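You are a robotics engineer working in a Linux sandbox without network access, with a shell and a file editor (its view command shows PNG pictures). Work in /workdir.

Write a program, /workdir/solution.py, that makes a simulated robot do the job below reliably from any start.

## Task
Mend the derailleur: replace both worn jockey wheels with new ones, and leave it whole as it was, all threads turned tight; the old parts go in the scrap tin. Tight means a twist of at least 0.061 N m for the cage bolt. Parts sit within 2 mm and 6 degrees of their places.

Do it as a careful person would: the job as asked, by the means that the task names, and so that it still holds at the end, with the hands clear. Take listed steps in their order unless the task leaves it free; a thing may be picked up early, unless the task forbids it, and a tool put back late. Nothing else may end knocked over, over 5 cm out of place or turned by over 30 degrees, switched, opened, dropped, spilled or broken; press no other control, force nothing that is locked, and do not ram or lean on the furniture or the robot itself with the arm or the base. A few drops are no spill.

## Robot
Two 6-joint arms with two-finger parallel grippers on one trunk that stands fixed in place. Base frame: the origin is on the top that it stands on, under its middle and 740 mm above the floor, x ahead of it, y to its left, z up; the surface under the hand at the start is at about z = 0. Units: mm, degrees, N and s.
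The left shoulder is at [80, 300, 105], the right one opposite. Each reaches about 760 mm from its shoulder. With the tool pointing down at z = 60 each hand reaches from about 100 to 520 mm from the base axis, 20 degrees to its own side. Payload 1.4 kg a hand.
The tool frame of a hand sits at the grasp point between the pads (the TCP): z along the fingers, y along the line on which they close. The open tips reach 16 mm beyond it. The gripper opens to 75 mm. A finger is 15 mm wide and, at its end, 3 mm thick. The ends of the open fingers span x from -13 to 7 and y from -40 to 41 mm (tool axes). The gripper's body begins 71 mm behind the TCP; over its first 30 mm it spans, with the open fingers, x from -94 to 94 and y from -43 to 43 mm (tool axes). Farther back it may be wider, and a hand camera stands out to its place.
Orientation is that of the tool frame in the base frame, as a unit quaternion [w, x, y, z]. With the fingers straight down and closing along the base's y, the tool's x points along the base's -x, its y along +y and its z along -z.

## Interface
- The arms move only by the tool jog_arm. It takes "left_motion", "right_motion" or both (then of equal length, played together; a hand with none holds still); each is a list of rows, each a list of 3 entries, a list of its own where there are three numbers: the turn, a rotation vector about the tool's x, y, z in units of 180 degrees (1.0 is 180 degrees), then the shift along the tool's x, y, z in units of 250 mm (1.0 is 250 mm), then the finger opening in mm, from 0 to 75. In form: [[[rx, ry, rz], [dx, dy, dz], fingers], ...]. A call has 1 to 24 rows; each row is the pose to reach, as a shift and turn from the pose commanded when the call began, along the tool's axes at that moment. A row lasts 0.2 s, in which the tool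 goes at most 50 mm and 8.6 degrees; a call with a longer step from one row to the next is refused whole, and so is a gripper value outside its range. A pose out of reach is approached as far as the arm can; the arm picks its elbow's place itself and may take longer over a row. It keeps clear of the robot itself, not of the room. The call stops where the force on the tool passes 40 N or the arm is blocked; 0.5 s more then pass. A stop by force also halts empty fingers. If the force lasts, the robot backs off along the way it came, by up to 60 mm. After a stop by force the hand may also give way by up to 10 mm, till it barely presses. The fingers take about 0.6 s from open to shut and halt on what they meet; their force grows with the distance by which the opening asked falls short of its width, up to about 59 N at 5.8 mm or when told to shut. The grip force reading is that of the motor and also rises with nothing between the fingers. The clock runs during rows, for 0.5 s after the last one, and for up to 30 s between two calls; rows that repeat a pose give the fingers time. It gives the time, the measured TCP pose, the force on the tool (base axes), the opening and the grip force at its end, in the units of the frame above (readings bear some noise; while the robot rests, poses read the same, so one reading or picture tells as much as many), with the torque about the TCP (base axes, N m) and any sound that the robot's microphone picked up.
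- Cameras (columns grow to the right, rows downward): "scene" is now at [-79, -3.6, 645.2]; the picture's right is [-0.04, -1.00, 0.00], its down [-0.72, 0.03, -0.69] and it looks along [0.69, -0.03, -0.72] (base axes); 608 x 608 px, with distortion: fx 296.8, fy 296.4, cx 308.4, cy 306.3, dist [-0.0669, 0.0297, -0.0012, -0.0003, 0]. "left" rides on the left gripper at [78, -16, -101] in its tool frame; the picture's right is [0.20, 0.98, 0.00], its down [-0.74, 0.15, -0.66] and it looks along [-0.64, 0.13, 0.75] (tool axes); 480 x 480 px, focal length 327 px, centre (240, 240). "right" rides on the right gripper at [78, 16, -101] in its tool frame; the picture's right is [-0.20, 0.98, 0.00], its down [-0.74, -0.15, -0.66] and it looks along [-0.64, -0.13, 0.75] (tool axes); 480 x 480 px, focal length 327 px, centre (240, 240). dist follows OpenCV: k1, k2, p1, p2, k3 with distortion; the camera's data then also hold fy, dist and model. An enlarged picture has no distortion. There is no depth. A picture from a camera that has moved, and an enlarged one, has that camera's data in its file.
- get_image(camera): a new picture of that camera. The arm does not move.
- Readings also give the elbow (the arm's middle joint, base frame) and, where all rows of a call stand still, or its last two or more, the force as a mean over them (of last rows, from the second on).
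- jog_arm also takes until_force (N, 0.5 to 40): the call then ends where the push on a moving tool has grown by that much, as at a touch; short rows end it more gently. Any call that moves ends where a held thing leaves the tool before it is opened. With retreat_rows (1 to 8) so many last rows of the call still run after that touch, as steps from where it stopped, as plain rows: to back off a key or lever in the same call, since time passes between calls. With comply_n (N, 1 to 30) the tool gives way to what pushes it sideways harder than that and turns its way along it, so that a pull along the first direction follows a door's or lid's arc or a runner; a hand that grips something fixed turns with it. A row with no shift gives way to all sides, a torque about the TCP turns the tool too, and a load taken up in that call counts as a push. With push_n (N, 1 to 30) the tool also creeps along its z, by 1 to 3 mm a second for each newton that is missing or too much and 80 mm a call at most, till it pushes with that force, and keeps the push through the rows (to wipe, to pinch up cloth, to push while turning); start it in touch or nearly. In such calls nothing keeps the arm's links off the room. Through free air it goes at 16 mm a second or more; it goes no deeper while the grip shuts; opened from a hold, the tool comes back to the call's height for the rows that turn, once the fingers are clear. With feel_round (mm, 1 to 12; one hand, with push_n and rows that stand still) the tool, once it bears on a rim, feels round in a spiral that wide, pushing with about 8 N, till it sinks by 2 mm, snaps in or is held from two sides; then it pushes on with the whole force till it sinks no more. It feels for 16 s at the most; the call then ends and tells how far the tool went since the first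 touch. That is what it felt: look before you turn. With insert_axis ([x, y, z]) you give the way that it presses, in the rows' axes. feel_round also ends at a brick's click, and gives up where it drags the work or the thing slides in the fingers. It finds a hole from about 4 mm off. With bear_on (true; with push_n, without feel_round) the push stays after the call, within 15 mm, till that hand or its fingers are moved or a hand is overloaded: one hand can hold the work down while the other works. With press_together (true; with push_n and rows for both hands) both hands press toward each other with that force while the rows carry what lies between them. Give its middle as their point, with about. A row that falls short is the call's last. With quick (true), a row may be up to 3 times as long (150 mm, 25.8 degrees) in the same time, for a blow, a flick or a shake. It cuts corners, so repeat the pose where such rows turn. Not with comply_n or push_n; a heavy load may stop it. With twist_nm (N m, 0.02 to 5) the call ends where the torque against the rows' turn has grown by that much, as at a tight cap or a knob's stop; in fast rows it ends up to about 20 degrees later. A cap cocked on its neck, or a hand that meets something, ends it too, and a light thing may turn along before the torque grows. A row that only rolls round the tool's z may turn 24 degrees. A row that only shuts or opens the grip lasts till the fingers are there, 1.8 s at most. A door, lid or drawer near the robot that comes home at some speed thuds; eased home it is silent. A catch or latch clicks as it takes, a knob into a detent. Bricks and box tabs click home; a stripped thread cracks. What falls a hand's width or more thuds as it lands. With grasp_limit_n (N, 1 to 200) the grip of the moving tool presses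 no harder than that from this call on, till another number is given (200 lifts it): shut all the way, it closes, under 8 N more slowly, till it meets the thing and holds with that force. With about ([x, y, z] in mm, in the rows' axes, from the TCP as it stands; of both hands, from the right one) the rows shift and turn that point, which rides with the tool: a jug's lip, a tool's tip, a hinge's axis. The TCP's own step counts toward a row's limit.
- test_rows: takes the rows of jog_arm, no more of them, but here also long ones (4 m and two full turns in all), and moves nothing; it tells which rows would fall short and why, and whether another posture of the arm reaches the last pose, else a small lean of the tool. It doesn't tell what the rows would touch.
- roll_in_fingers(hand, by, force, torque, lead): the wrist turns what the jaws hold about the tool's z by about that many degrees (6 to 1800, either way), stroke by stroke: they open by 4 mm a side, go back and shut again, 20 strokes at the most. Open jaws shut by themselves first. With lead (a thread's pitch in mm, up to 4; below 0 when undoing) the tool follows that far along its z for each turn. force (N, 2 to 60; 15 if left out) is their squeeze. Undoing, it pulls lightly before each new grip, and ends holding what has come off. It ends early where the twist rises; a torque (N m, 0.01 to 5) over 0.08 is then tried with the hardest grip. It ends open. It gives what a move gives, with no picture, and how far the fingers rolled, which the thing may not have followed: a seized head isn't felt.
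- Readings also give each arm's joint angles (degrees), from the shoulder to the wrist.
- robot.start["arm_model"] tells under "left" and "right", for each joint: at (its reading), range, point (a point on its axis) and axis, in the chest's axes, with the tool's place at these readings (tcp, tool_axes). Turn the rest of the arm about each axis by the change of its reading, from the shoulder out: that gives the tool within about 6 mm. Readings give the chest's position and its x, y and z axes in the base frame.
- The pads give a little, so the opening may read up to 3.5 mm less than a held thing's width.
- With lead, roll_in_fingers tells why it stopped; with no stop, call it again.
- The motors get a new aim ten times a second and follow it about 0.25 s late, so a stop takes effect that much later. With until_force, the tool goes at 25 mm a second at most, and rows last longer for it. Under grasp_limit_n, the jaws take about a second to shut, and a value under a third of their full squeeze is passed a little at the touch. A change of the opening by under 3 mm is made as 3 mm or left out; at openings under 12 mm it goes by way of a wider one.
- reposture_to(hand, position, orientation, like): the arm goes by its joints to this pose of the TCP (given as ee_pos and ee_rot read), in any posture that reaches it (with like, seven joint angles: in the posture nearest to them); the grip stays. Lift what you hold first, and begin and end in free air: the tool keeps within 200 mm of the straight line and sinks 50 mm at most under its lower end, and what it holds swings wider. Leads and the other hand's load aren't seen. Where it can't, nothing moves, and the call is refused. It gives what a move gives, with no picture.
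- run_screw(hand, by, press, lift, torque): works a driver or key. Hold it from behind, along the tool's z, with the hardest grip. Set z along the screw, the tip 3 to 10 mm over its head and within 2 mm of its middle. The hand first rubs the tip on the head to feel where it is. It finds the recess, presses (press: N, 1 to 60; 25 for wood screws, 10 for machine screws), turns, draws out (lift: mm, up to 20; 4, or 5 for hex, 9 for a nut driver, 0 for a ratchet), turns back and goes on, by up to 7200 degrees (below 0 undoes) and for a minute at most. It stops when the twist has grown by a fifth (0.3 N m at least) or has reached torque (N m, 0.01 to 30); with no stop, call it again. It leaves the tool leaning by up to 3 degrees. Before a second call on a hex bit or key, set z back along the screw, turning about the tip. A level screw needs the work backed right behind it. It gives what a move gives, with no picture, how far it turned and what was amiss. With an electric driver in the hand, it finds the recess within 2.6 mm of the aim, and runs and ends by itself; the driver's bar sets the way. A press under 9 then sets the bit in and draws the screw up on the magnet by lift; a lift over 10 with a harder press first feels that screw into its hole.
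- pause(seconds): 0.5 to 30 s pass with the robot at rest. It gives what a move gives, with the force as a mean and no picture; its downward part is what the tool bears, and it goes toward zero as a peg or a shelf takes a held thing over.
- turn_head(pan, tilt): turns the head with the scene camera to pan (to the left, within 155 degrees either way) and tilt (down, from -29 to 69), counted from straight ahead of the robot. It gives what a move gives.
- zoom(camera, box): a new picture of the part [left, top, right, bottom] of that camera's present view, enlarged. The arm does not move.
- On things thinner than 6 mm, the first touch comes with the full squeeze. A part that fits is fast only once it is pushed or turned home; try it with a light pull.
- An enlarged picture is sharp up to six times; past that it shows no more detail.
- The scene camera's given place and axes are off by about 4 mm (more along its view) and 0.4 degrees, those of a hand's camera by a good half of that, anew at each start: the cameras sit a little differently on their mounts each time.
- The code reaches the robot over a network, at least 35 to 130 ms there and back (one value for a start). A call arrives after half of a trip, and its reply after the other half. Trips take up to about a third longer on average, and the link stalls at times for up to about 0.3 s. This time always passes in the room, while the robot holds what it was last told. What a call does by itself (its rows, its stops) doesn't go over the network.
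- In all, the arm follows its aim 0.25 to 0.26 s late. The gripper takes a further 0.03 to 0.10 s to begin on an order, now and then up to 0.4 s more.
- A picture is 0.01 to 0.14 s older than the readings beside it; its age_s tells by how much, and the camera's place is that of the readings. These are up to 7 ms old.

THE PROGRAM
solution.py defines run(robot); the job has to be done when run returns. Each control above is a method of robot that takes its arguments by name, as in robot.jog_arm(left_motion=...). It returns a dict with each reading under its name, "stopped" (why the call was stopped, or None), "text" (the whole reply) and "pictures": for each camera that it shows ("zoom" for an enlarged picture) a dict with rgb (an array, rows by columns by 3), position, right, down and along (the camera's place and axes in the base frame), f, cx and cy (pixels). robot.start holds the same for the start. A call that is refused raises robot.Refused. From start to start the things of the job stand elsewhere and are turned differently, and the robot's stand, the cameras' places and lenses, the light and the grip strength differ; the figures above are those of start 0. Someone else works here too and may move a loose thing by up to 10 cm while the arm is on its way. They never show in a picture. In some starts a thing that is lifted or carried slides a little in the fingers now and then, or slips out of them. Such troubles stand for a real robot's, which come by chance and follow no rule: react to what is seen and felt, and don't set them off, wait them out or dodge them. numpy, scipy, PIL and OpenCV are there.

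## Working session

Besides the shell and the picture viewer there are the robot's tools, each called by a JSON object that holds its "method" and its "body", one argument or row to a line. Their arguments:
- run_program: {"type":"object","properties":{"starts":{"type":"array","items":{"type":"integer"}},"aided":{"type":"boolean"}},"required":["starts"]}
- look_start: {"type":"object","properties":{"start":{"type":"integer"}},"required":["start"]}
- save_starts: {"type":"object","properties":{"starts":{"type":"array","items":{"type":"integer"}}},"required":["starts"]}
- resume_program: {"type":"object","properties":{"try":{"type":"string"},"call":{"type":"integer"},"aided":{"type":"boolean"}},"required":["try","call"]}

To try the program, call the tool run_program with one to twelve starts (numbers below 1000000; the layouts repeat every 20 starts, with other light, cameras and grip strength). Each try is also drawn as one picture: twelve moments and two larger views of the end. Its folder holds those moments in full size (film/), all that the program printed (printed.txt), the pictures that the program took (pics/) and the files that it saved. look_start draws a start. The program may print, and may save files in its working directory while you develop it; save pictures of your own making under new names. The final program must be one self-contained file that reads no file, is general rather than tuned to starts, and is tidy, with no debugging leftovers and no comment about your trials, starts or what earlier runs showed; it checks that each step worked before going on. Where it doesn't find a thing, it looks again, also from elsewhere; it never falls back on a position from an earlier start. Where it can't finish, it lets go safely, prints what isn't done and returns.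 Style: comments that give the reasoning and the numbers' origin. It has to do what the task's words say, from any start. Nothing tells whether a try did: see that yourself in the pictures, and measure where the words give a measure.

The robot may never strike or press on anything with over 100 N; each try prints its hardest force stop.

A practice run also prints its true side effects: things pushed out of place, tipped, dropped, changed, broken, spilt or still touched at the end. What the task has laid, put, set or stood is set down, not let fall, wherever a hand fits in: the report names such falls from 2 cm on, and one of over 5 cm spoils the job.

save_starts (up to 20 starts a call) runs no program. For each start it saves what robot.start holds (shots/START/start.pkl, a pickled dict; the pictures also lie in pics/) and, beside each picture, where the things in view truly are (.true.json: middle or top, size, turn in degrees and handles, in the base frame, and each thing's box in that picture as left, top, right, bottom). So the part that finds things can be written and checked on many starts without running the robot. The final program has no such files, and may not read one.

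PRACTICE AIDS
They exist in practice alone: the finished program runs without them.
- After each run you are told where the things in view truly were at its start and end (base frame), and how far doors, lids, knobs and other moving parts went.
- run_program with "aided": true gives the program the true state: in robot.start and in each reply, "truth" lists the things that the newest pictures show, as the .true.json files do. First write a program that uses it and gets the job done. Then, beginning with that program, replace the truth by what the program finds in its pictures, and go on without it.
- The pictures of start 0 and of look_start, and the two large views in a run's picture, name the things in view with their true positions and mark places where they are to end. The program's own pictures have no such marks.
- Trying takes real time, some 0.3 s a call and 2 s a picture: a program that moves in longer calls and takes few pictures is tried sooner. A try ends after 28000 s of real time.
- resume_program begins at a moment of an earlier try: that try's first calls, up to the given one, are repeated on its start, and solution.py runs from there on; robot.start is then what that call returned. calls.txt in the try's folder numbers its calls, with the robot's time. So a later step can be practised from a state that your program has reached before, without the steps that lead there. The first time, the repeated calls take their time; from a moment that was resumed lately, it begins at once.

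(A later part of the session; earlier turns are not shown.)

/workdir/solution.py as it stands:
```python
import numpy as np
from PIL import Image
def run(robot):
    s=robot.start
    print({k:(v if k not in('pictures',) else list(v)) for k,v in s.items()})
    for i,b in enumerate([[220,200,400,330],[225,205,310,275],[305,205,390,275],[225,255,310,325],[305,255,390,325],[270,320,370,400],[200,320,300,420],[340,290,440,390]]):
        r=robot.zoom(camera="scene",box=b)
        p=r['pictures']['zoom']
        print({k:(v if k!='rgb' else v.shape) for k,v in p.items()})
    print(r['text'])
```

View /workdir/runs/001_start0/pics/001_zoom.png

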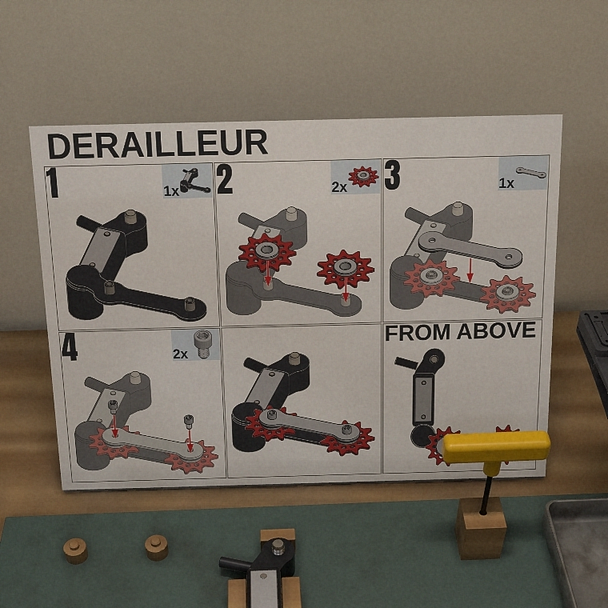

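View /workdir/runs/001_start0/pics/006_zoom.png

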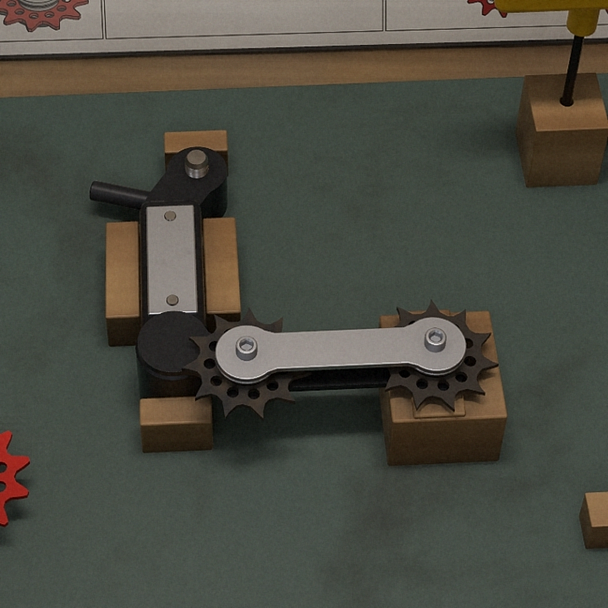

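View /workdir/runs/001_start0/pics/007_zoom.png

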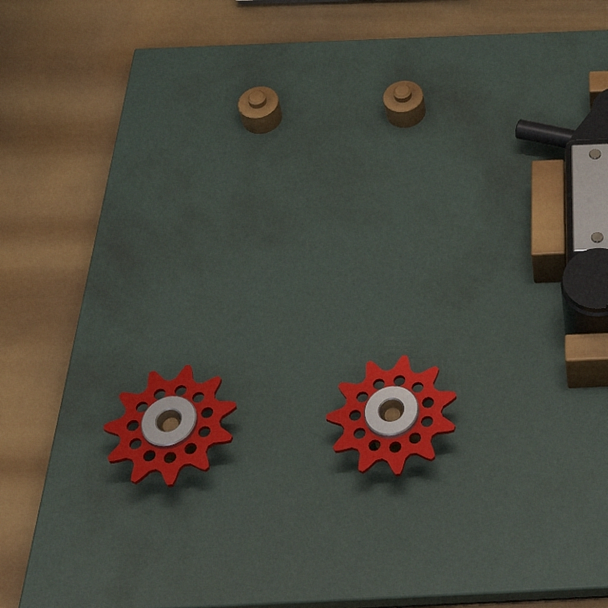

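View /workdir/runs/001_start0/pics/008_zoom.png

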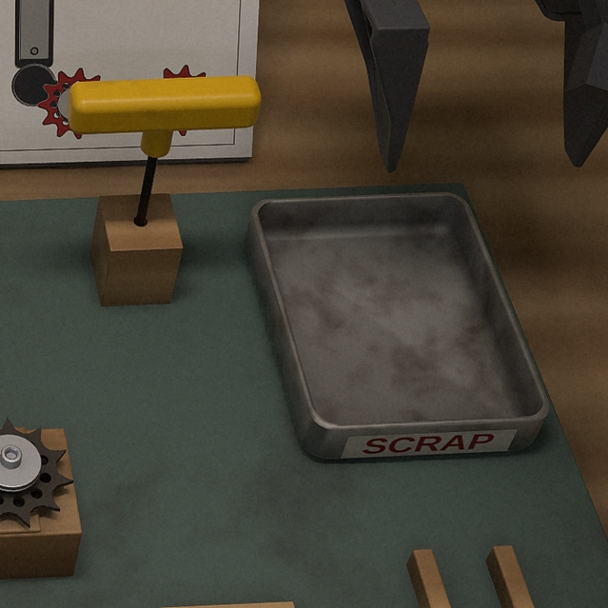

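View /workdir/runs/001_start0/film.png

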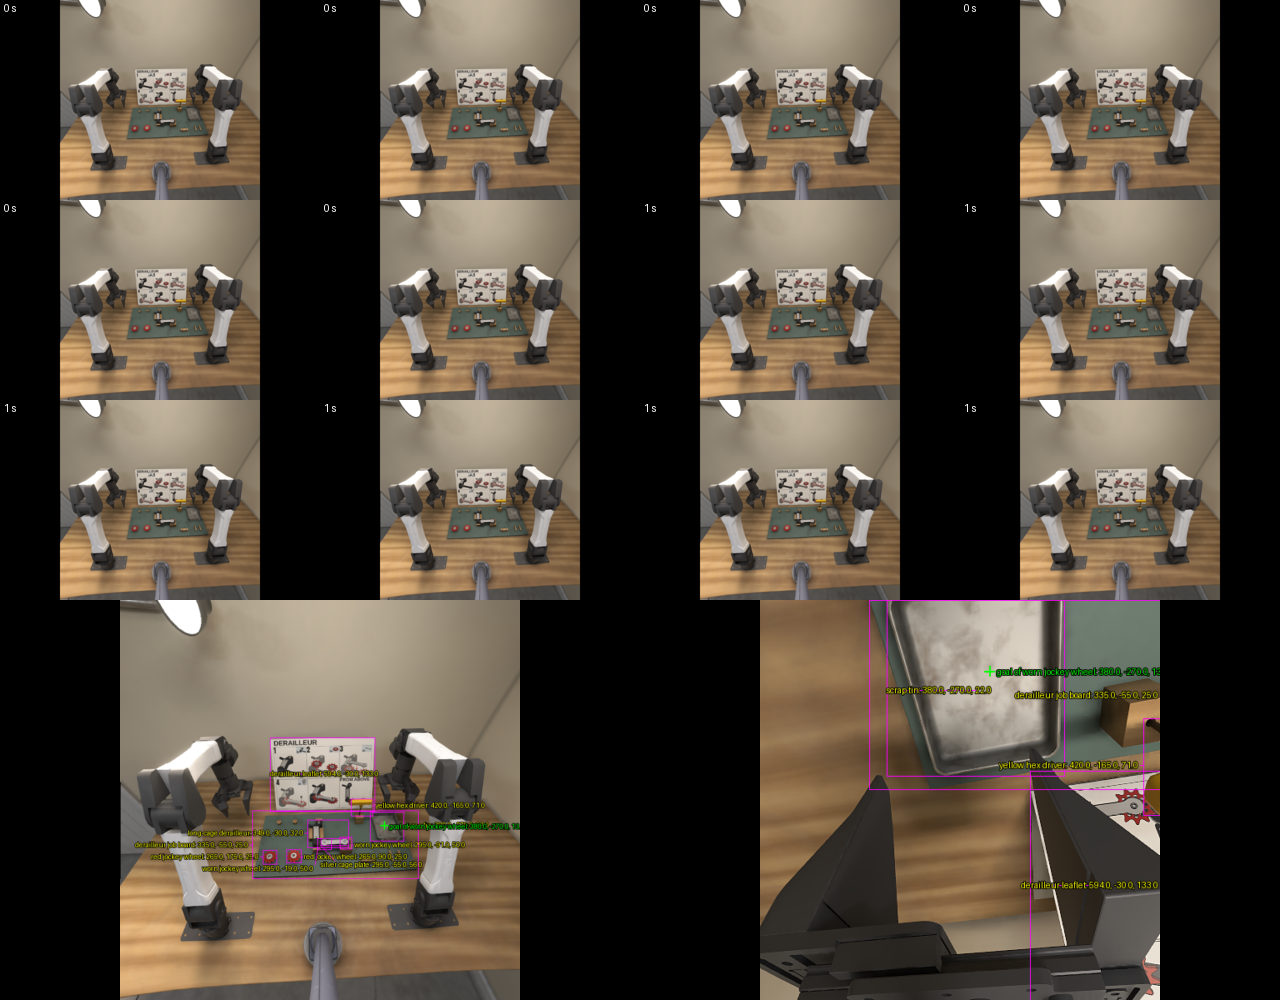

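```bash
cd /workdir; cat shots/1/pics/000_scene.true.json; echo; python3 -c "
import json,pickle
for i in range(20):
    t=json.load(open(f'shots/{i}/pics/000_scene.true.json'))
    t=t if isinstance(t,list) else t.get('things',t)
    s=pickle.load(open(f'shots/{i}/start.pkl','rb'))
    print(i, s['left_ee_pos'], s['right_ee_pos'], s['pictures']['scene']['position'], s['head pan, tilt'], s['chest position'])
    for o in t: print('   ',o['name'],o.get('centre',o.get('top')),o['size'],o['yaw'])
"
python3 -c "
from PIL import Image
W=Image.new('RGB',(5*400,4*300))
for i in range(20):
    im=Image.open(f'/workdir/shots/{i}/pics/000_scene.png').crop((130,190,490,460)).resize((400,300))
    W.paste(im,((i%5)*400,(i//5)*300))
W.save('/workdir/pics/all.png')
"
```

```text
{"time_s": 0.0, "things": [{"name": "red jockey wheel", "centre": [265.0, 140.0, 25.0], "size": [48.0, 48.0, 8.0], "yaw": -90.0, "tilt": 0, "foot_top_z": [21.0, 29.0], "box": [231, 334, 249, 350]}, {"name": "red jockey wheel", "centre": [265.0, 225.0, 25.0], "size": [48.0, 48.0, 8.0], "yaw": -90.0, "tilt": 0, "foot_top_z": [21.0, 29.0], "box": [201, 337, 219, 353]}, {"name": "silver cage plate", "centre": [295.0, -5.0, 56.0], "size": [96.0, 24.0, 4.0], "yaw": -90.0, "tilt": 0, "foot_top_z": [54.0, 58.0], "box": [272, 317, 305, 327]}, {"name": "worn jockey wheel", "centre": [295.0, 31.0, 50.0], "size": [48.0, 48.0, 8.0], "yaw": -90.0, "tilt": 0, "foot_top_z": [46.0, 54.0], "box": [268, 318, 285, 332]}, {"name": "worn jockey wheel", "centre": [295.0, -41.0, 50.0], "size": [48.0, 48.0, 8.0], "yaw": -90.0, "tilt": 0, "foot_top_z": [46.0, 54.0], "box": [295, 315, 310, 329]}, {"name": "scrap tin", "top": [380.0, -220.0, 13.0], "size": [94.0, 119.0], "yaw": -90.0}, {"name": "scrap tin", "centre": [380.0, -220.0, 22.0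], "size": [100.0, 125.0, 26.0], "yaw": -90.0, "tilt": 0, "foot_top_z": [9.0, 35.0], "box": [334, 281, 373, 317]}, {"name": "yellow hex driver", "centre": [420.0, -115.0, 71.0], "size": [78.0, 17.0, 124.0], "yaw": -90.0, "tilt": 0, "foot_top_z": [9.0, 133.0], "box": [308, 266, 333, 288]}, {"name": "long-cage derailleur", "centre": [349.0, 20.0, 32.0], "size": [149.0, 135.0, 47.0], "yaw": -90.0, "tilt": 0, "foot_top_z": [9.0, 56.0], "box": [256, 296, 306, 330]}, {"name": "derailleur job board", "centre": [335.0, -5.0, 25.0], "size": [560.0, 270.0, 49.0], "yaw": -90.0, "tilt": 0, "foot_top_z": [0.0, 49.0], "box": [192, 280, 389, 372]}, {"name": "derailleur leaflet", "centre": [594.0, -29.0, 133.0], "size": [420.0, 193.0, 265.0], "yaw": -87.0, "tilt": 0, "foot_top_z": [0.0, 265.0], "box": [212, 183, 350, 290]}]}
0 [397.8, 294.7, 114.5] [398.9, -296.0, 120.4] [-79.   -3.6 645.2] [-2.5, 46.4] [-0.1, 0.1, 105.0]
    red jockey wheel [265.0, 90.0, 25.0] [48.0, 48.0, 8.0] -90.0
    red jockey wheel [265.0, 175.0, 25.0] [48.0, 48.0, 8.0] -90.0
    silver cage plate [295.0, -55.0, 56.0] [96.0, 24.0, 4.0] -90.0
    worn jockey wheel [295.0, -19.0, 50.0] [48.0, 48.0, 8.0] -90.0
    worn jockey wheel [295.0, -91.0, 50.0] [48.0, 48.0, 8.0] -90.0
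    scrap tin [380.0, -270.0, 13.0] [94.0, 119.0] -90.0
    scrap tin [380.0, -270.0, 22.0] [100.0, 125.0, 26.0] -90.0
    yellow hex driver [420.0, -165.0, 71.0] [78.0, 17.0, 124.0] -90.0
    derailleur job board [335.0, -55.0, 25.0] [560.0, 270.0, 49.0] -90.0
    long-cage derailleur [349.0, -30.0, 32.0] [149.0, 135.0, 47.0] -90.0
    derailleur leaflet [594.0, -30.0, 133.0] [420.0, 193.0, 265.0] -91.0
1 [395.5, 296.4, 115.4] [396.5, -295.9, 121.2] [-86.6 -10.  635.2] [-7.7, 53.7] [0.1, -0.1, 104.9]
    red jockey wheel [265.0, 140.0, 25.0] [48.0, 48.0, 8.0] -90.0
    red jockey wheel [265.0, 225.0, 25.0] [48.0, 48.0, 8.0] -90.0
    silver cage plate [295.0, -5.0, 56.0] [96.0, 24.0, 4.0] -90.0
    worn jockey wheel [295.0, 31.0, 50.0] [48.0, 48.0, 8.0] -90.0
    worn jockey wheel [295.0, -41.0, 50.0] [48.0, 48.0, 8.0] -90.0
    scrap tin [380.0, -220.0, 13.0] [94.0, 119.0] -90.0
    scrap tin [380.0, -220.0, 22.0] [100.0, 125.0, 26.0] -90.0
    yellow hex driver [420.0, -115.0, 71.0] [78.0, 17.0, 124.0] -90.0
    long-cage derailleur [349.0, 20.0, 32.0] [149.0, 135.0, 47.0] -90.0
    derailleur job board [335.0, -5.0, 25.0] [560.0, 270.0, 49.0] -90.0
    derailleur leaflet [594.0, -29.0, 133.0] [420.0, 193.0, 265.0] -87.0
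2 [396.6, 295.7, 118.0] [396.9, -296.0, 120.9] [-8.750e+01  5.000e-01  6.332e+02] [0.4, 55.3] [-0.1, 0.1, 105.2]
    red jockey wheel [265.0, 140.0, 25.0] [48.0, 48.0, 8.0] -90.0
    red jockey wheel [265.0, 225.0, 25.0] [48.0, 48.0, 8.0] -90.0
    silver cage plate [295.0, -5.0, 56.0] [96.0, 24.0, 4.0] -90.0
    worn jockey wheel [295.0, 31.0, 50.0] [48.0, 48.0, 8.0] -90.0
    worn jockey wheel [295.0, -41.0, 50.0] [48.0, 48.0, 8.0] -90.0
    scrap tin [380.0, -220.0, 13.0] [94.0, 119.0] -90.0
    scrap tin [380.0, -220.0, 22.0] [100.0, 125.0, 26.0] -90.0
    yellow hex driver [420.0, -115.0, 71.0] [78.0, 17.0, 124.0] -90.0
    long-cage derailleur [349.0, 20.0, 32.0] [149.0, 135.0, 47.0] -90.0
    derailleur job board [335.0, -5.0, 25.0] [560.0, 270.0, 49.0] -90.0
    derailleur leaflet [602.0, -10.0, 133.0] [420.0, 193.0, 265.0] -93.0
3 [397.4, 295.5, 114.5] [397.2, -295.9, 120.3] [-97.7  -2.5 622.8] [-2.3, 64.1] [0.1, 0.1, 105.0]
    red jockey wheel [265.0, 140.0, 25.0] [48.0, 48.0, 8.0] -90.0
    red jockey wheel [265.0, 225.0, 25.0] [48.0, 48.0, 8.0] -90.0
    silver cage plate [295.0, -5.0, 56.0] [96.0, 24.0, 4.0] -90.0
    worn jockey wheel [295.0, 31.0, 50.0] [48.0, 48.0, 8.0] -90.0
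    worn jockey wheel [295.0, -41.0, 50.0] [48.0, 48.0, 8.0] -90.0
    scrap tin [380.0, -220.0, 13.0] [94.0, 119.0] -90.0
    scrap tin [380.0, -220.0, 22.0] [100.0, 125.0, 26.0] -90.0
    yellow hex driver [420.0, -115.0, 71.0] [78.0, 17.0, 124.0] -90.0
    long-cage derailleur [349.0, 20.0, 32.0] [149.0, 135.0, 47.0] -90.0
    derailleur job board [335.0, -5.0, 25.0] [560.0, 270.0, 49.0] -90.0
    derailleur leaflet [605.0, -23.0, 133.0] [420.0, 193.0, 265.0] -90.0
4 [397.8, 296.1, 116.2] [395.9, -295.7, 122.0] [-8.870e+01  2.000e-01  6.317e+02] [0.1, 56.5] [-0.1, 0.0, 105.1]
    red jockey wheel [265.0, 140.0, 25.0] [48.0, 48.0, 8.0] -90.0
    red jockey wheel [265.0, 225.0, 25.0] [48.0, 48.0, 8.0] -90.0
    silver cage plate [295.0, -5.0, 56.0] [96.0, 24.0, 4.0] -90.0
    worn jockey wheel [295.0, 31.0, 50.0] [48.0, 48.0, 8.0] -90.0
    worn jockey wheel [295.0, -41.0, 50.0] [48.0, 48.0, 8.0] -90.0
    scrap tin [380.0, -220.0, 13.0] [94.0, 119.0] -90.0
    scrap tin [380.0, -220.0, 22.0] [100.0, 125.0, 26.0] -90.0
    yellow hex driver [420.0, -115.0, 71.0] [78.0, 17.0, 124.0] -90.0
    long-cage derailleur [349.0, 20.0, 32.0] [149.0, 135.0, 47.0] -90.0
    derailleur job board [335.0, -5.0, 25.0] [560.0, 270.0, 49.0] -90.0
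    derailleur leaflet [590.0, 27.0, 133.0] [420.0, 193.0, 265.0] -91.0
5 [395.9, 295.6, 115.0] [396.7, -295.9, 120.6] [-78.9  10.4 646.6] [7.3, 45.4] [0.0, 0.1, 105.0]
    red jockey wheel [265.0, 140.0, 25.0] [48.0, 48.0, 8.0] -90.0
    red jockey wheel [265.0, 225.0, 25.0] [48.0, 48.0, 8.0] -90.0
    silver cage plate [295.0, -5.0, 56.0] [96.0, 24.0, 4.0] -90.0
    worn jockey wheel [295.0, 31.0, 50.0] [48.0, 48.0, 8.0] -90.0
    worn jockey wheel [295.0, -41.0, 50.0] [48.0, 48.0, 8.0] -90.0
    scrap tin [380.0, -220.0, 13.0] [94.0, 119.0] -90.0
    scrap tin [380.0, -220.0, 22.0] [100.0, 125.0, 26.0] -90.0
    yellow hex driver [420.0, -115.0, 71.0] [78.0, 17.0, 124.0] -90.0
    long-cage derailleur [349.0, 20.0, 32.0] [149.0, 135.0, 47.0] -90.0
    derailleur job board [335.0, -5.0, 25.0] [560.0, 270.0, 49.0] -90.0
    derailleur leaflet [591.0, 19.0, 133.0] [420.0, 193.0, 265.0] -92.0
6 [397.8, 295.9, 111.5] [396.9, -295.8, 121.0] [-92.8   7.4 627.8] [6.3, 59.7] [0.1, 0.1, 104.9]
    red jockey wheel [265.0, 190.0, 25.0] [48.0, 48.0, 8.0] -90.0
    red jockey wheel [265.0, 275.0, 25.0] [48.0, 48.0, 8.0] -90.0
    silver cage plate [295.0, 45.0, 56.0] [96.0, 24.0, 4.0] -90.0
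    worn jockey wheel [295.0, 81.0, 50.0] [48.0, 48.0, 8.0] -90.0
    worn jockey wheel [295.0, 9.0, 50.0] [48.0, 48.0, 8.0] -90.0
    scrap tin [380.0, -170.0, 13.0] [94.0, 119.0] -90.0
    scrap tin [380.0, -170.0, 22.0] [100.0, 125.0, 26.0] -90.0
    long-cage derailleur [349.0, 70.0, 32.0] [149.0, 135.0, 47.0] -90.0
    yellow hex driver [420.0, -65.0, 71.0] [78.0, 17.0, 124.0] -90.0
    derailleur job board [335.0, 45.0, 25.0] [560.0, 270.0, 49.0] -90.0
    derailleur leaflet [585.0, 45.0, 133.0] [420.0, 193.0, 265.0] -90.0
7 [396.5, 294.9, 114.8] [398.1, -295.7, 120.2] [-92.5  14.  629.2] [11.7, 58.6] [-0.1, -0.1, 105.2]
    red jockey wheel [265.0, 190.0, 25.0] [48.0, 48.0, 8.0] -90.0
    red jockey wheel [265.0, 275.0, 25.0] [48.0, 48.0, 8.0] -90.0
    silver cage plate [295.0, 45.0, 56.0] [96.0, 24.0, 4.0] -90.0
    worn jockey wheel [295.0, 81.0, 50.0] [48.0, 48.0, 8.0] -90.0
    worn jockey wheel [295.0, 9.0, 50.0] [48.0, 48.0, 8.0] -90.0
    scrap tin [380.0, -170.0, 13.0] [94.0, 119.0] -90.0
    scrap tin [380.0, -170.0, 22.0] [100.0, 125.0, 26.0] -90.0
    long-cage derailleur [349.0, 70.0, 32.0] [149.0, 135.0, 47.0] -90.0
    yellow hex driver [420.0, -65.0, 71.0] [78.0, 17.0, 124.0] -90.0
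    derailleur job board [335.0, 45.0, 25.0] [560.0, 270.0, 49.0] -90.0
    derailleur leaflet [591.0, 48.0, 133.0] [420.0, 193.0, 265.0] -89.0
8 [397.0, 295.8, 114.7] [397.1, -295.9, 120.5] [-86.2  -2.7 634.9] [-2.1, 54.0] [-0.0, -0.1, 105.1]
    red jockey wheel [265.0, 140.0, 25.0] [48.0, 48.0, 8.0] -90.0
    red jockey wheel [265.0, 225.0, 25.0] [48.0, 48.0, 8.0] -90.0
    silver cage plate [295.0, -5.0, 56.0] [96.0, 24.0, 4.0] -90.0
    worn jockey wheel [295.0, 31.0, 50.0] [48.0, 48.0, 8.0] -90.0
    worn jockey wheel [295.0, -41.0, 50.0] [48.0, 48.0, 8.0] -90.0
    scrap tin [380.0, -220.0, 13.0] [94.0, 119.0] -90.0
    scrap tin [380.0, -220.0, 22.0] [100.0, 125.0, 26.0] -90.0
    yellow hex driver [420.0, -115.0, 71.0] [78.0, 17.0, 124.0] -90.0
    long-cage derailleur [349.0, 20.0, 32.0] [149.0, 135.0, 47.0] -90.0
    derailleur job board [335.0, -5.0, 25.0] [560.0, 270.0, 49.0] -90.0
    derailleur leaflet [603.0, -42.0, 133.0] [420.0, 193.0, 265.0] -90.0
9 [397.7, 295.3, 128.0] [398.7, -296.9, 127.5] [-90.5   2.8 629.9] [2.3, 58.0] [-0.1, -0.1, 105.1]
    red jockey wheel [265.0, 190.0, 25.0] [48.0, 48.0, 8.0] -90.0
    red jockey wheel [265.0, 275.0, 25.0] [48.0, 48.0, 8.0] -90.0
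    silver cage plate [295.0, 45.0, 56.0] [96.0, 24.0, 4.0] -90.0
    worn jockey wheel [295.0, 81.0, 50.0] [48.0, 48.0, 8.0] -90.0
    worn jockey wheel [295.0, 9.0, 50.0] [48.0, 48.0, 8.0] -90.0
    scrap tin [380.0, -170.0, 13.0] [94.0, 119.0] -90.0
    scrap tin [380.0, -170.0, 22.0] [100.0, 125.0, 26.0] -90.0
    long-cage derailleur [349.0, 70.0, 32.0] [149.0, 135.0, 47.0] -90.0
    yellow hex driver [420.0, -65.0, 71.0] [78.0, 17.0, 124.0] -90.0
    derailleur job board [335.0, 45.0, 25.0] [560.0, 270.0, 49.0] -90.0
    derailleur leaflet [603.0, 80.0, 133.0] [420.0, 193.0, 265.0] -93.0
10 [397.6, 295.8, 115.0] [397.1, -296.4, 120.1] [-96.9   1.6 623.5] [1.4, 63.5] [-0.1, 0.1, 105.1]
    red jockey wheel [265.0, 140.0, 25.0] [48.0, 48.0, 8.0] -90.0
    red jockey wheel [265.0, 225.0, 25.0] [48.0, 48.0, 8.0] -90.0
    silver cage plate [295.0, -5.0, 56.0] [96.0, 24.0, 4.0] -90.0
    worn jockey wheel [295.0, 31.0, 50.0] [48.0, 48.0, 8.0] -90.0
    worn jockey wheel [295.0, -41.0, 50.0] [48.0, 48.0, 8.0] -90.0
    scrap tin [380.0, -220.0, 13.0] [94.0, 119.0] -90.0
    scrap tin [380.0, -220.0, 22.0] [100.0, 125.0, 26.0] -90.0
    yellow hex driver [420.0, -115.0, 71.0] [78.0, 17.0, 124.0] -90.0
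    long-cage derailleur [349.0, 20.0, 32.0] [149.0, 135.0, 47.0] -90.0
    derailleur job board [335.0, -5.0, 25.0] [560.0, 270.0, 49.0] -90.0
    derailleur leaflet [613.0, -35.0, 133.0] [420.0, 193.0, 265.0] -89.0
11 [395.7, 295.6, 114.8] [397.2, -295.6, 120.6] [-79.2   2.4 644.8] [1.7, 46.7] [-0.1, -0.1, 104.9]
    red jockey wheel [265.0, 140.0, 25.0] [48.0, 48.0, 8.0] -90.0
    red jockey wheel [265.0, 225.0, 25.0] [48.0, 48.0, 8.0] -90.0
    silver cage plate [295.0, -5.0, 56.0] [96.0, 24.0, 4.0] -90.0
    worn jockey wheel [295.0, 31.0, 50.0] [48.0, 48.0, 8.0] -90.0
    worn jockey wheel [295.0, -41.0, 50.0] [48.0, 48.0, 8.0] -90.0
    scrap tin [380.0, -220.0, 13.0] [94.0, 119.0] -90.0
    scrap tin [380.0, -220.0, 22.0] [100.0, 125.0, 26.0] -90.0
    yellow hex driver [420.0, -115.0, 71.0] [78.0, 17.0, 124.0] -90.0
    long-cage derailleur [349.0, 20.0, 32.0] [149.0, 135.0, 47.0] -90.0
    derailleur job board [335.0, -5.0, 25.0] [560.0, 270.0, 49.0] -90.0
    derailleur leaflet [599.0, 2.0, 133.0] [420.0, 193.0, 265.0] -93.0
12 [396.2, 296.3, 119.8] [306.6, -296.2, 125.0] [-90.8 -13.1 630.9] [-10.7, 57.2] [0.0, 0.1, 105.1]
    red jockey wheel [265.0, 40.0, 25.0] [48.0, 48.0, 8.0] -90.0
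    red jockey wheel [265.0, 125.0, 25.0] [48.0, 48.0, 8.0] -90.0
    silver cage plate [295.0, -105.0, 56.0] [96.0, 24.0, 4.0] -90.0
    worn jockey wheel [295.0, -69.0, 50.0] [48.0, 48.0, 8.0] -90.0
    worn jockey wheel [295.0, -141.0, 50.0] [48.0, 48.0, 8.0] -90.0
    scrap tin [380.0, -320.0, 13.0] [94.0, 119.0] -90.0
    scrap tin [380.0, -320.0, 22.0] [100.0, 125.0, 26.0] -90.0
    yellow hex driver [420.0, -215.0, 71.0] [78.0, 17.0, 124.0] -90.0
    derailleur job board [335.0, -105.0, 25.0] [560.0, 270.0, 49.0] -90.0
    long-cage derailleur [349.0, -80.0, 32.0] [149.0, 135.0, 47.0] -90.0
    derailleur leaflet [591.0, -75.0, 133.0] [420.0, 193.0, 265.0] -88.0
13 [394.6, 295.8, 115.8] [397.3, -295.7, 120.5] [-89.    1.2 631.4] [0.9, 56.7] [-0.1, 0.2, 105.0]
    red jockey wheel [215.0, 90.0, 25.0] [48.0, 48.0, 8.0] -90.0
    red jockey wheel [215.0, 175.0, 25.0] [48.0, 48.0, 8.0] -90.0
    silver cage plate [245.0, -55.0, 56.0] [96.0, 24.0, 4.0] -90.0
    worn jockey wheel [245.0, -19.0, 50.0] [48.0, 48.0, 8.0] -90.0
    worn jockey wheel [245.0, -91.0, 50.0] [48.0, 48.0, 8.0] -90.0
    scrap tin [280.0, -182.0, 13.0] [94.0, 119.0] -177.0
    yellow hex driver [370.0, -165.0, 71.0] [78.0, 17.0, 124.0] -90.0
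    scrap tin [280.0, -182.0, 22.0] [100.0, 125.0, 26.0] -177.0
    derailleur job board [285.0, -55.0, 25.0] [560.0, 270.0, 49.0] -90.0
    derailleur leaflet [532.0, -24.0, 133.0] [420.0, 193.0, 265.0] -90.0
    long-cage derailleur [299.0, -30.0, 32.0] [149.0, 135.0, 47.0] -90.0
14 [397.4, 295.3, 114.9] [396.6, -295.6, 120.3] [-78.   -4.3 641. ] [-3.0, 47.7] [-0.1, 0.1, 104.9]
    red jockey wheel [215.0, 90.0, 25.0] [48.0, 48.0, 8.0] -90.0
    red jockey wheel [215.0, 175.0, 25.0] [48.0, 48.0, 8.0] -90.0
    silver cage plate [245.0, -55.0, 56.0] [96.0, 24.0, 4.0] -90.0
    worn jockey wheel [245.0, -19.0, 50.0] [48.0, 48.0, 8.0] -90.0
    worn jockey wheel [245.0, -91.0, 50.0] [48.0, 48.0, 8.0] -90.0
    scrap tin [260.0, -189.0, 13.0] [94.0, 119.0] -95.0
    yellow hex driver [370.0, -165.0, 71.0] [78.0, 17.0, 124.0] -90.0
    scrap tin [260.0, -189.0, 22.0] [100.0, 125.0, 26.0] -95.0
    derailleur job board [285.0, -55.0, 25.0] [560.0, 270.0, 49.0] -90.0
    derailleur leaflet [552.0, -31.0, 133.0] [420.0, 193.0, 265.0] -91.0
    long-cage derailleur [298.0, -30.0, 32.0] [149.0, 135.0, 47.0] -90.0
15 [397.6, 294.9, 116.0] [396.5, -295.6, 121.6] [-91.3  -2.8 629. ] [-2.3, 58.7] [-0.1, 0.0, 105.0]
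    red jockey wheel [265.0, 90.0, 25.0] [48.0, 48.0, 8.0] -90.0
    red jockey wheel [265.0, 175.0, 25.0] [48.0, 48.0, 8.0] -90.0
    silver cage plate [295.0, -55.0, 56.0] [96.0, 24.0, 4.0] -90.0
    worn jockey wheel [295.0, -19.0, 50.0] [48.0, 48.0, 8.0] -90.0
    worn jockey wheel [295.0, -91.0, 50.0] [48.0, 48.0, 8.0] -90.0
    scrap tin [380.0, -270.0, 13.0] [94.0, 119.0] -90.0
    scrap tin [380.0, -270.0, 22.0] [100.0, 125.0, 26.0] -90.0
    yellow hex driver [420.0, -165.0, 71.0] [78.0, 17.0, 124.0] -90.0
    derailleur job board [335.0, -55.0, 25.0] [560.0, 270.0, 49.0] -90.0
    derailleur leaflet [597.0, -58.0, 133.0] [420.0, 193.0, 265.0] -93.0
    long-cage derailleur [349.0, -30.0, 32.0] [149.0, 135.0, 47.0] -90.0
16 [396.2, 295.9, 115.8] [397.7, -296.1, 121.0] [-94.1  12.8 627.4] [11.0, 60.1] [-0.1, 0.0, 105.1]
    red jockey wheel [265.0, 190.0, 25.0] [48.0, 48.0, 8.0] -90.0
    red jockey wheel [265.0, 275.0, 25.0] [48.0, 48.0, 8.0] -90.0
    silver cage plate [295.0, 45.0, 56.0] [96.0, 24.0, 4.0] -90.0
    worn jockey wheel [295.0, 81.0, 50.0] [48.0, 48.0, 8.0] -90.0
    worn jockey wheel [295.0, 9.0, 50.0] [48.0, 48.0, 8.0] -90.0
    scrap tin [380.0, -170.0, 13.0] [94.0, 119.0] -90.0
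    scrap tin [380.0, -170.0, 22.0] [100.0, 125.0, 26.0] -90.0
    long-cage derailleur [349.0, 70.0, 32.0] [149.0, 135.0, 47.0] -90.0
    yellow hex driver [420.0, -65.0, 71.0] [78.0, 17.0, 124.0] -90.0
    derailleur job board [335.0, 45.0, 25.0] [560.0, 270.0, 49.0] -90.0
    derailleur leaflet [586.0, 52.0, 133.0] [420.0, 193.0, 265.0] -91.0
17 [393.8, 295.5, 115.7] [397.6, -296.2, 120.6] [-92.7  17.2 629.8] [14.3, 58.1] [0.0, -0.0, 105.0]
    red jockey wheel [265.0, 190.0, 25.0] [48.0, 48.0, 8.0] -90.0
    red jockey wheel [265.0, 275.0, 25.0] [48.0, 48.0, 8.0] -90.0
    silver cage plate [295.0, 45.0, 56.0] [96.0, 24.0, 4.0] -90.0
    worn jockey wheel [295.0, 81.0, 50.0] [48.0, 48.0, 8.0] -90.0
    worn jockey wheel [295.0, 9.0, 50.0] [48.0, 48.0, 8.0] -90.0
    scrap tin [380.0, -170.0, 13.0] [94.0, 119.0] -90.0
    scrap tin [380.0, -170.0, 22.0] [100.0, 125.0, 26.0] -90.0
    long-cage derailleur [349.0, 70.0, 32.0] [149.0, 135.0, 47.0] -90.0
    yellow hex driver [420.0, -65.0, 71.0] [78.0, 17.0, 124.0] -90.0
    derailleur job board [335.0, 45.0, 25.0] [560.0, 270.0, 49.0] -90.0
    derailleur leaflet [598.0, 56.0, 133.0] [420.0, 193.0, 265.0] -89.0
18 [398.9, 295.3, 108.2] [398.5, -294.9, 123.1] [-87.   -8.  634.3] [-6.2, 54.5] [0.1, -0.1, 105.0]
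    red jockey wheel [215.0, 140.0, 25.0] [48.0, 48.0, 8.0] -90.0
    red jockey wheel [215.0, 225.0, 25.0] [48.0, 48.0, 8.0] -90.0
    silver cage plate [245.0, -5.0, 56.0] [96.0, 24.0, 4.0] -90.0
    worn jockey wheel [245.0, 31.0, 50.0] [48.0, 48.0, 8.0] -90.0
    worn jockey wheel [245.0, -41.0, 50.0] [48.0, 48.0, 8.0] -90.0
    scrap tin [330.0, -220.0, 13.0] [94.0, 119.0] -90.0
    scrap tin [330.0, -220.0, 22.0] [100.0, 125.0, 26.0] -90.0
    yellow hex driver [370.0, -115.0, 71.0] [78.0, 17.0, 124.0] -90.0
    long-cage derailleur [299.0, 20.0, 32.0] [149.0, 135.0, 47.0] -90.0
    derailleur leaflet [551.0, -29.0, 133.0] [420.0, 193.0, 265.0] -89.0
    derailleur job board [285.0, -5.0, 25.0] [560.0, 270.0, 49.0] -90.0
19 [396.9, 295.7, 118.5] [396.2, -295.8, 124.1] [-86.9   3.4 634. ] [2.7, 54.7] [-0.0, -0.0, 105.2]
    red jockey wheel [265.0, 140.0, 25.0] [48.0, 48.0, 8.0] -90.0
    red jockey wheel [265.0, 225.0, 25.0] [48.0, 48.0, 8.0] -90.0
    silver cage plate [295.0, -5.0, 56.0] [96.0, 24.0, 4.0] -90.0
    worn jockey wheel [295.0, 31.0, 50.0] [48.0, 48.0, 8.0] -90.0
    worn jockey wheel [295.0, -41.0, 50.0] [48.0, 48.0, 8.0] -90.0
    scrap tin [380.0, -220.0, 13.0] [94.0, 119.0] -90.0
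    scrap tin [380.0, -220.0, 22.0] [100.0, 125.0, 26.0] -90.0
    yellow hex driver [420.0, -115.0, 71.0] [78.0, 17.0, 124.0] -90.0
    long-cage derailleur [349.0, 20.0, 32.0] [149.0, 135.0, 47.0] -90.0
    derailleur job board [335.0, -5.0, 25.0] [560.0, 270.0, 49.0] -90.0
    derailleur leaflet [606.0, -5.0, 133.0] [420.0, 193.0, 265.0] -91.0
```

View /workdir/pics/all.png

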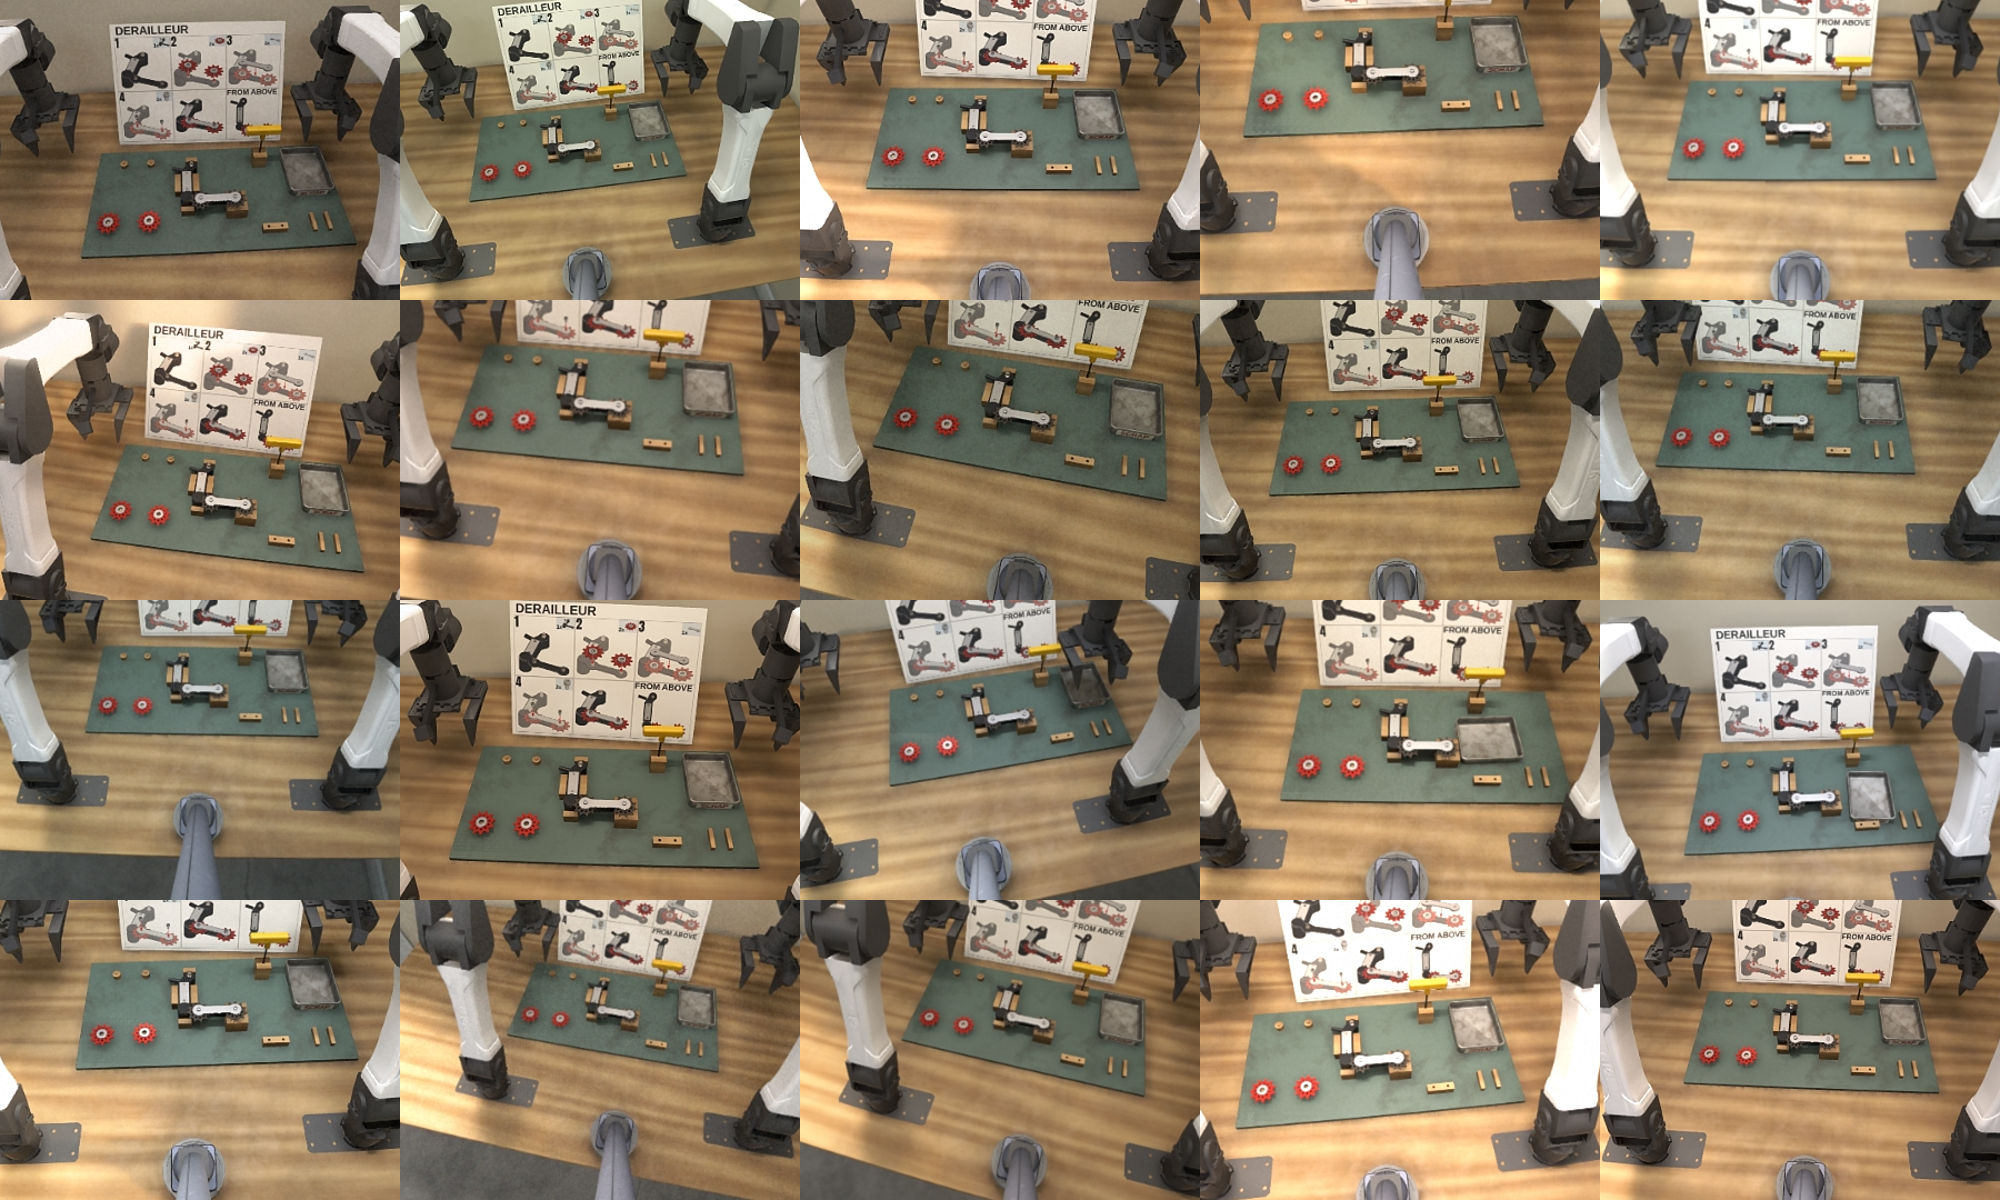

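```bash
mkdir -p /workdir/dev && cd /workdir/dev && cat > lib0.py <<'EOF'
import numpy as np, cv2, pickle
from scipy.spatial.transform import Rotation as Rot
np.set_printoptions(precision=1, suppress=True, linewidth=160)
def quat2R(q): return Rot.from_quat([q[1],q[2],q[3],q[0]]).as_matrix()
DOWN=np.diag([-1.,1.,-1.])
def Rz(a): return Rot.from_euler('z',a,degrees=True).as_matrix()
def down(yaw,pitch=0): return Rz(yaw)@DOWN@Rot.from_euler('y',pitch,degrees=True).as_matrix()
LOG=[]
class Arm:
    def __init__(s,robot,side):
        s.r=robot; s.side=side; s.take(robot.start); s.cp=s.p.copy(); s.cR=s.R.copy(); s.w=robot.start[side+'_width']
    def take(s,r):
        s.last=r; s.p=np.array(r[s.side+'_ee_pos']); s.R=quat2R(r[s.side+'_ee_rot']); s.f=np.array(r[s.side+'_contact_force']); s.width=r[s.side+'_width']; s.q=np.array(r[s.side+'_joint angles'])
        LOG.append({k:v for k,v in r.items() if k not in('pictures',)})
    def cmd(s,p,R,w=None,step=35,rstep=7,hold=0,**kw):
        w=s.w if w is None else w
        while True:
            d=s.cR.T@(np.array(p,float)-s.cp); rv=Rot.from_matrix(s.cR.T@R).as_rotvec(degrees=True)
            n=int(max(1,np.ceil(np.linalg.norm(d)/step),np.ceil(np.linalg.norm(rv)/rstep)))
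            m=min(n,24-hold)
            rows=[[list(rv*k/n/180),list(d*k/n/250),float(w)] for k in range(1,m+1)]
            rows+=[rows[-1]]*hold
            r=s.r.jog_arm(**{s.side+'_motion':rows},**kw)
            s.cp=s.cp+s.cR@d*m/n; s.cR=s.cR@Rot.from_rotvec(rv*m/n,degrees=True).as_matrix(); s.w=w
            s.take(r)
            if m==n or r['stopped']: return r
    def err(s):
        return s.p-s.cp, Rot.from_matrix(s.R@s.cR.T).as_rotvec(degrees=True)
    def show(s,tag=''):
        e=s.err(); print(tag,s.side,'t',s.last['time'],'p',s.p,'err',e[0],e[1],'F',s.f,'w',s.width,'q',s.q,s.last['stopped'])
EOF
cat > e1.py <<'EOF'
def run(robot):
    R=Arm(robot,'right'); L=Arm(robot,'left')
    r=R.cmd([380,-296,200],down(0)); R.show(); print(r['text']); print(list(r['pictures']))
    for p,y in [([260,-200,170],0),([230,-200,90],0),([295,-55,170],0),([295,-55,170],45),([295,-55,110],45),([295,-55,110],90),([295,-91,90],90)]:
        R.cmd(p,down(y)); R.show()
        robot.get_image(camera='right')
    robot.zoom(camera='right',box=[120,80,360,320])
    robot.zoom(camera='scene',box=[280,300,380,400])
    R.cmd([295,-91,90],down(90),w=0,hold=4); R.show()
    robot.zoom(camera='right',box=[120,80,360,320])
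    robot.zoom(camera='scene',box=[280,300,380,400])
    robot.zoom(camera='scene',box=[350,350,450,450])
EOF
cat lib0.py e1.py > ../solution.py
```

```text
(no output)
```

{"method": "run_program", "body": {
  "starts": [0]
}}

```text
start 0: the program ran to its end; ended at 14 s after 21 calls; force stops 0; side effects: mech board is still touched; jockey worn is still touched; picture: runs/003_start0/film.png
truly, at the start (base frame, mm): red jockey wheel middle [265.0, 90.0, 25.0], turned -90.0 degrees; red jockey wheel middle [265.0, 175.0, 25.0], turned -90.0 degrees; silver cage plate middle [295.0, -55.0, 56.0], turned -90.0 degrees; worn jockey wheel middle [295.0, -19.0, 50.0], turned -90.0 degrees; worn jockey wheel middle [295.0, -91.0, 50.0], turned -90.0 degrees; scrap tin top [380.0, -270.0, 13.0], turned -90.0 degrees; scrap tin middle [380.0, -270.0, 22.0], turned -90.0 degrees; yellow hex driver middle [420.0, -165.0, 71.0], turned -90.0 degrees; derailleur job board middle [335.0, -55.0, 25.0], turned -90.0 degrees; long-cage derailleur middle [349.0, -30.0, 32.0], turned -90.0 degrees; derailleur leaflet middle [594.0, -30.0, 133.0], turned -91.0 degrees
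truly, at the end (base frame, mm): red jockey wheel middle [265.0, 90.0, 25.0], turned -90.0 degrees; red jockey wheel middle [265.0, 175.0, 25.0], turned -90.0 degrees; silver cage plate middle [295.0, -55.0, 56.0], turned -90.0 degrees; cage bolt middle [295.0, -19.0, 57.0], turned -90.0 degrees; cage bolt middle [295.0, -91.0, 57.0], turned -90.0 degrees; worn jockey wheel middle [295.0, -19.0, 50.0], turned -89.0 degrees; worn jockey wheel middle [296.0, -91.0, 50.0], turned -90.0 degrees; scrap tin top [380.0, -270.0, 13.0], turned -90.0 degrees; derailleur job board middle [335.0, -55.0, 25.0], turned -90.0 degrees; long-cage derailleur middle [349.0, -30.0, 32.0], turned -90.0 degrees; yellow hex driver middle [420.0, -165.0, 71.0], turned -90.0 degrees; scrap tin middle [380.0, -270.0, 22.0], turned -90.0 degrees; derailleur leaflet middle [594.0, -30.0, 133.0], turned -91.0 degrees
 right t 1.0 p [ 391.4 -296.1  148.2] err [ 11.4  -0.1 -51.8] [ 0.3  0.8 -0. ] F [ 0.2 -0.5 -1.1] w 74.9 q [ 0.4 24.7  0.  69.2 86.9 89.7  0.4] None
time: 1.0
left_ee_pos: [397.8, 294.5, 114.5]
left_ee_rot: [-0.006, 0.002, 1.0, -0.005]
left_contact_force: [0.2, -0.2, -0.1]
left_wrist_torque: [-0.01, 0.04, -0.01]
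left_width: 74.9
left_gripper_force: 0.0
left_joint angles: [0.6, 25.3, 0.0, 76.1, 79.4, 89.4, 0.4]
left_elbow: [193.0, 298.9, 344.0]
right_ee_pos: [391.4, -296.1, 148.2]
right_ee_rot: [-0.007, 0.0, 1.0, 0.003]
right_contact_force: [0.2, -0.5, -1.1]
right_wrist_torque: [0.02, -0.02, -0.02]
right_width: 74.9
right_gripper_force: 0.0
right_joint angles: [0.4, 24.7, 0.0, 69.2, 86.9, 89.7, 0.4]
right_elbow: [189.9, -299.0, 344.9]
right hand out of reach, approached as far as the arm can: row 2 (row 2: joint 4 at its end (1 is at the shoulder); short by 20.0 mm and 0.0 degrees)
right joints allow a turn about the tool's z of: [120.0, -120.0]
chest position: [-0.1, 0.1, 105.0]
chest axes: [[1.0, 0.0, 0.0], [0.0, 1.0, 0.0], [0.0, 0.0, 1.0]]
head pan, tilt: [-2.5, 46.4]
[]
 right t 2.6 p [ 268.7 -198.8  128.5] err [  8.7   1.2 -41.5] [0.5 1.  0.2] F [4.7 1.1 1.2] w 74.9 q [ 21.4   0.7   0.  103.3  76.8  89.2  21.1] None
 right t 3.9 p [ 243.6 -200.    48.8] err [ 13.6   0.  -41.2] [0.6 0.8 0.1] F [3.9 0.9 0.5] w 74.9 q [ 23.1  -1.7   0.  124.1  58.1  89.1  23.1] None
 right t 5.8 p [303.1 -55.3 130.7] err [  8.1  -0.3 -39.3] [0.8 0.5 0.1] F [-4.5 -5.5 -3.3] w 74.9 q [40.  23.5  0.  74.9 81.4 89.1 39.9] None
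 right t 7.8 p [304.8 -55.4 127.6] err [  9.8  -0.4 -42.4] [ 0.4  0.3 -0.5] F [-0.9 -2.6 -1. ] w 74.9 q [44.7 26.8  0.  70.8 82.3 89.5  0.2] None
 right t 8.9 p [304.2 -54.8  70.4] err [  9.2   0.2 -39.6] [ 0.4  0.4 -0.5] F [3.  1.9 1.7] w 74.9 q [44.8 26.9  0.  83.7 69.4 89.4  0.3] None
 right t 11.0 p [305.  -54.8  63.2] err [ 10.    0.2 -46.8] [ 0.   1.1 -0.6] F [ 0.5  0.1 -1.1] w 74.9 q [ 49.3  25.4   0.   87.5  67.8  89.2 -40. ] None
 right t 12.1 p [303.6 -88.8  43.3] err [  8.6   2.2 -46.7] [-0.2  1.2 -0.2] F [3.1 2.4 1. ] w 74.9 q [ 45.9  20.9   0.   98.6  61.5  89.2 -43.9] None
 right t 14.2 p [295.2 -89.8  42.2] err [  0.2   1.2 -47.8] [ 0.   2.8 -0.2] F [-0.2  2.7 -1. ] w 49.1 q [ 46.2  20.5   0.   99.5  62.1  88.  -43.7] None
```

```bash
cd /workdir; cat > dev/mont.py <<'EOF'
import sys,glob
from PIL import Image, ImageDraw
def mont(files,out,cols=3,size=480):
    rows=(len(files)+cols-1)//cols
    W=Image.new('RGB',(cols*size,rows*size))
    for i,f in enumerate(files):
        im=Image.open(f).convert('RGB'); im.thumbnail((size,size)) if max(im.size)>size else None
        ImageDraw.Draw(im).text((3,3),f.split('/')[-1],fill=(255,255,0))
        W.paste(im,((i%cols)*size,(i//cols)*size))
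    W.save(out)
if __name__=='__main__':
    mont(sys.argv[3:],'/workdir/pics/m.png',int(sys.argv[1]),int(sys.argv[2]))
EOF
ls runs/003_start0/pics | grep png | tr '\n' ' '; python3 dev/mont.py 4 480 $(ls runs/003_start0/pics/*.png | tail -n +4)
```

```text
000_left.png 000_right.png 000_scene.png 003_right.png 005_right.png 008_right.png 010_right.png 012_right.png 015_right.png 017_right.png 018_zoom.png 019_zoom.png 021_zoom.png 022_zoom.png 023_zoom.png 
```

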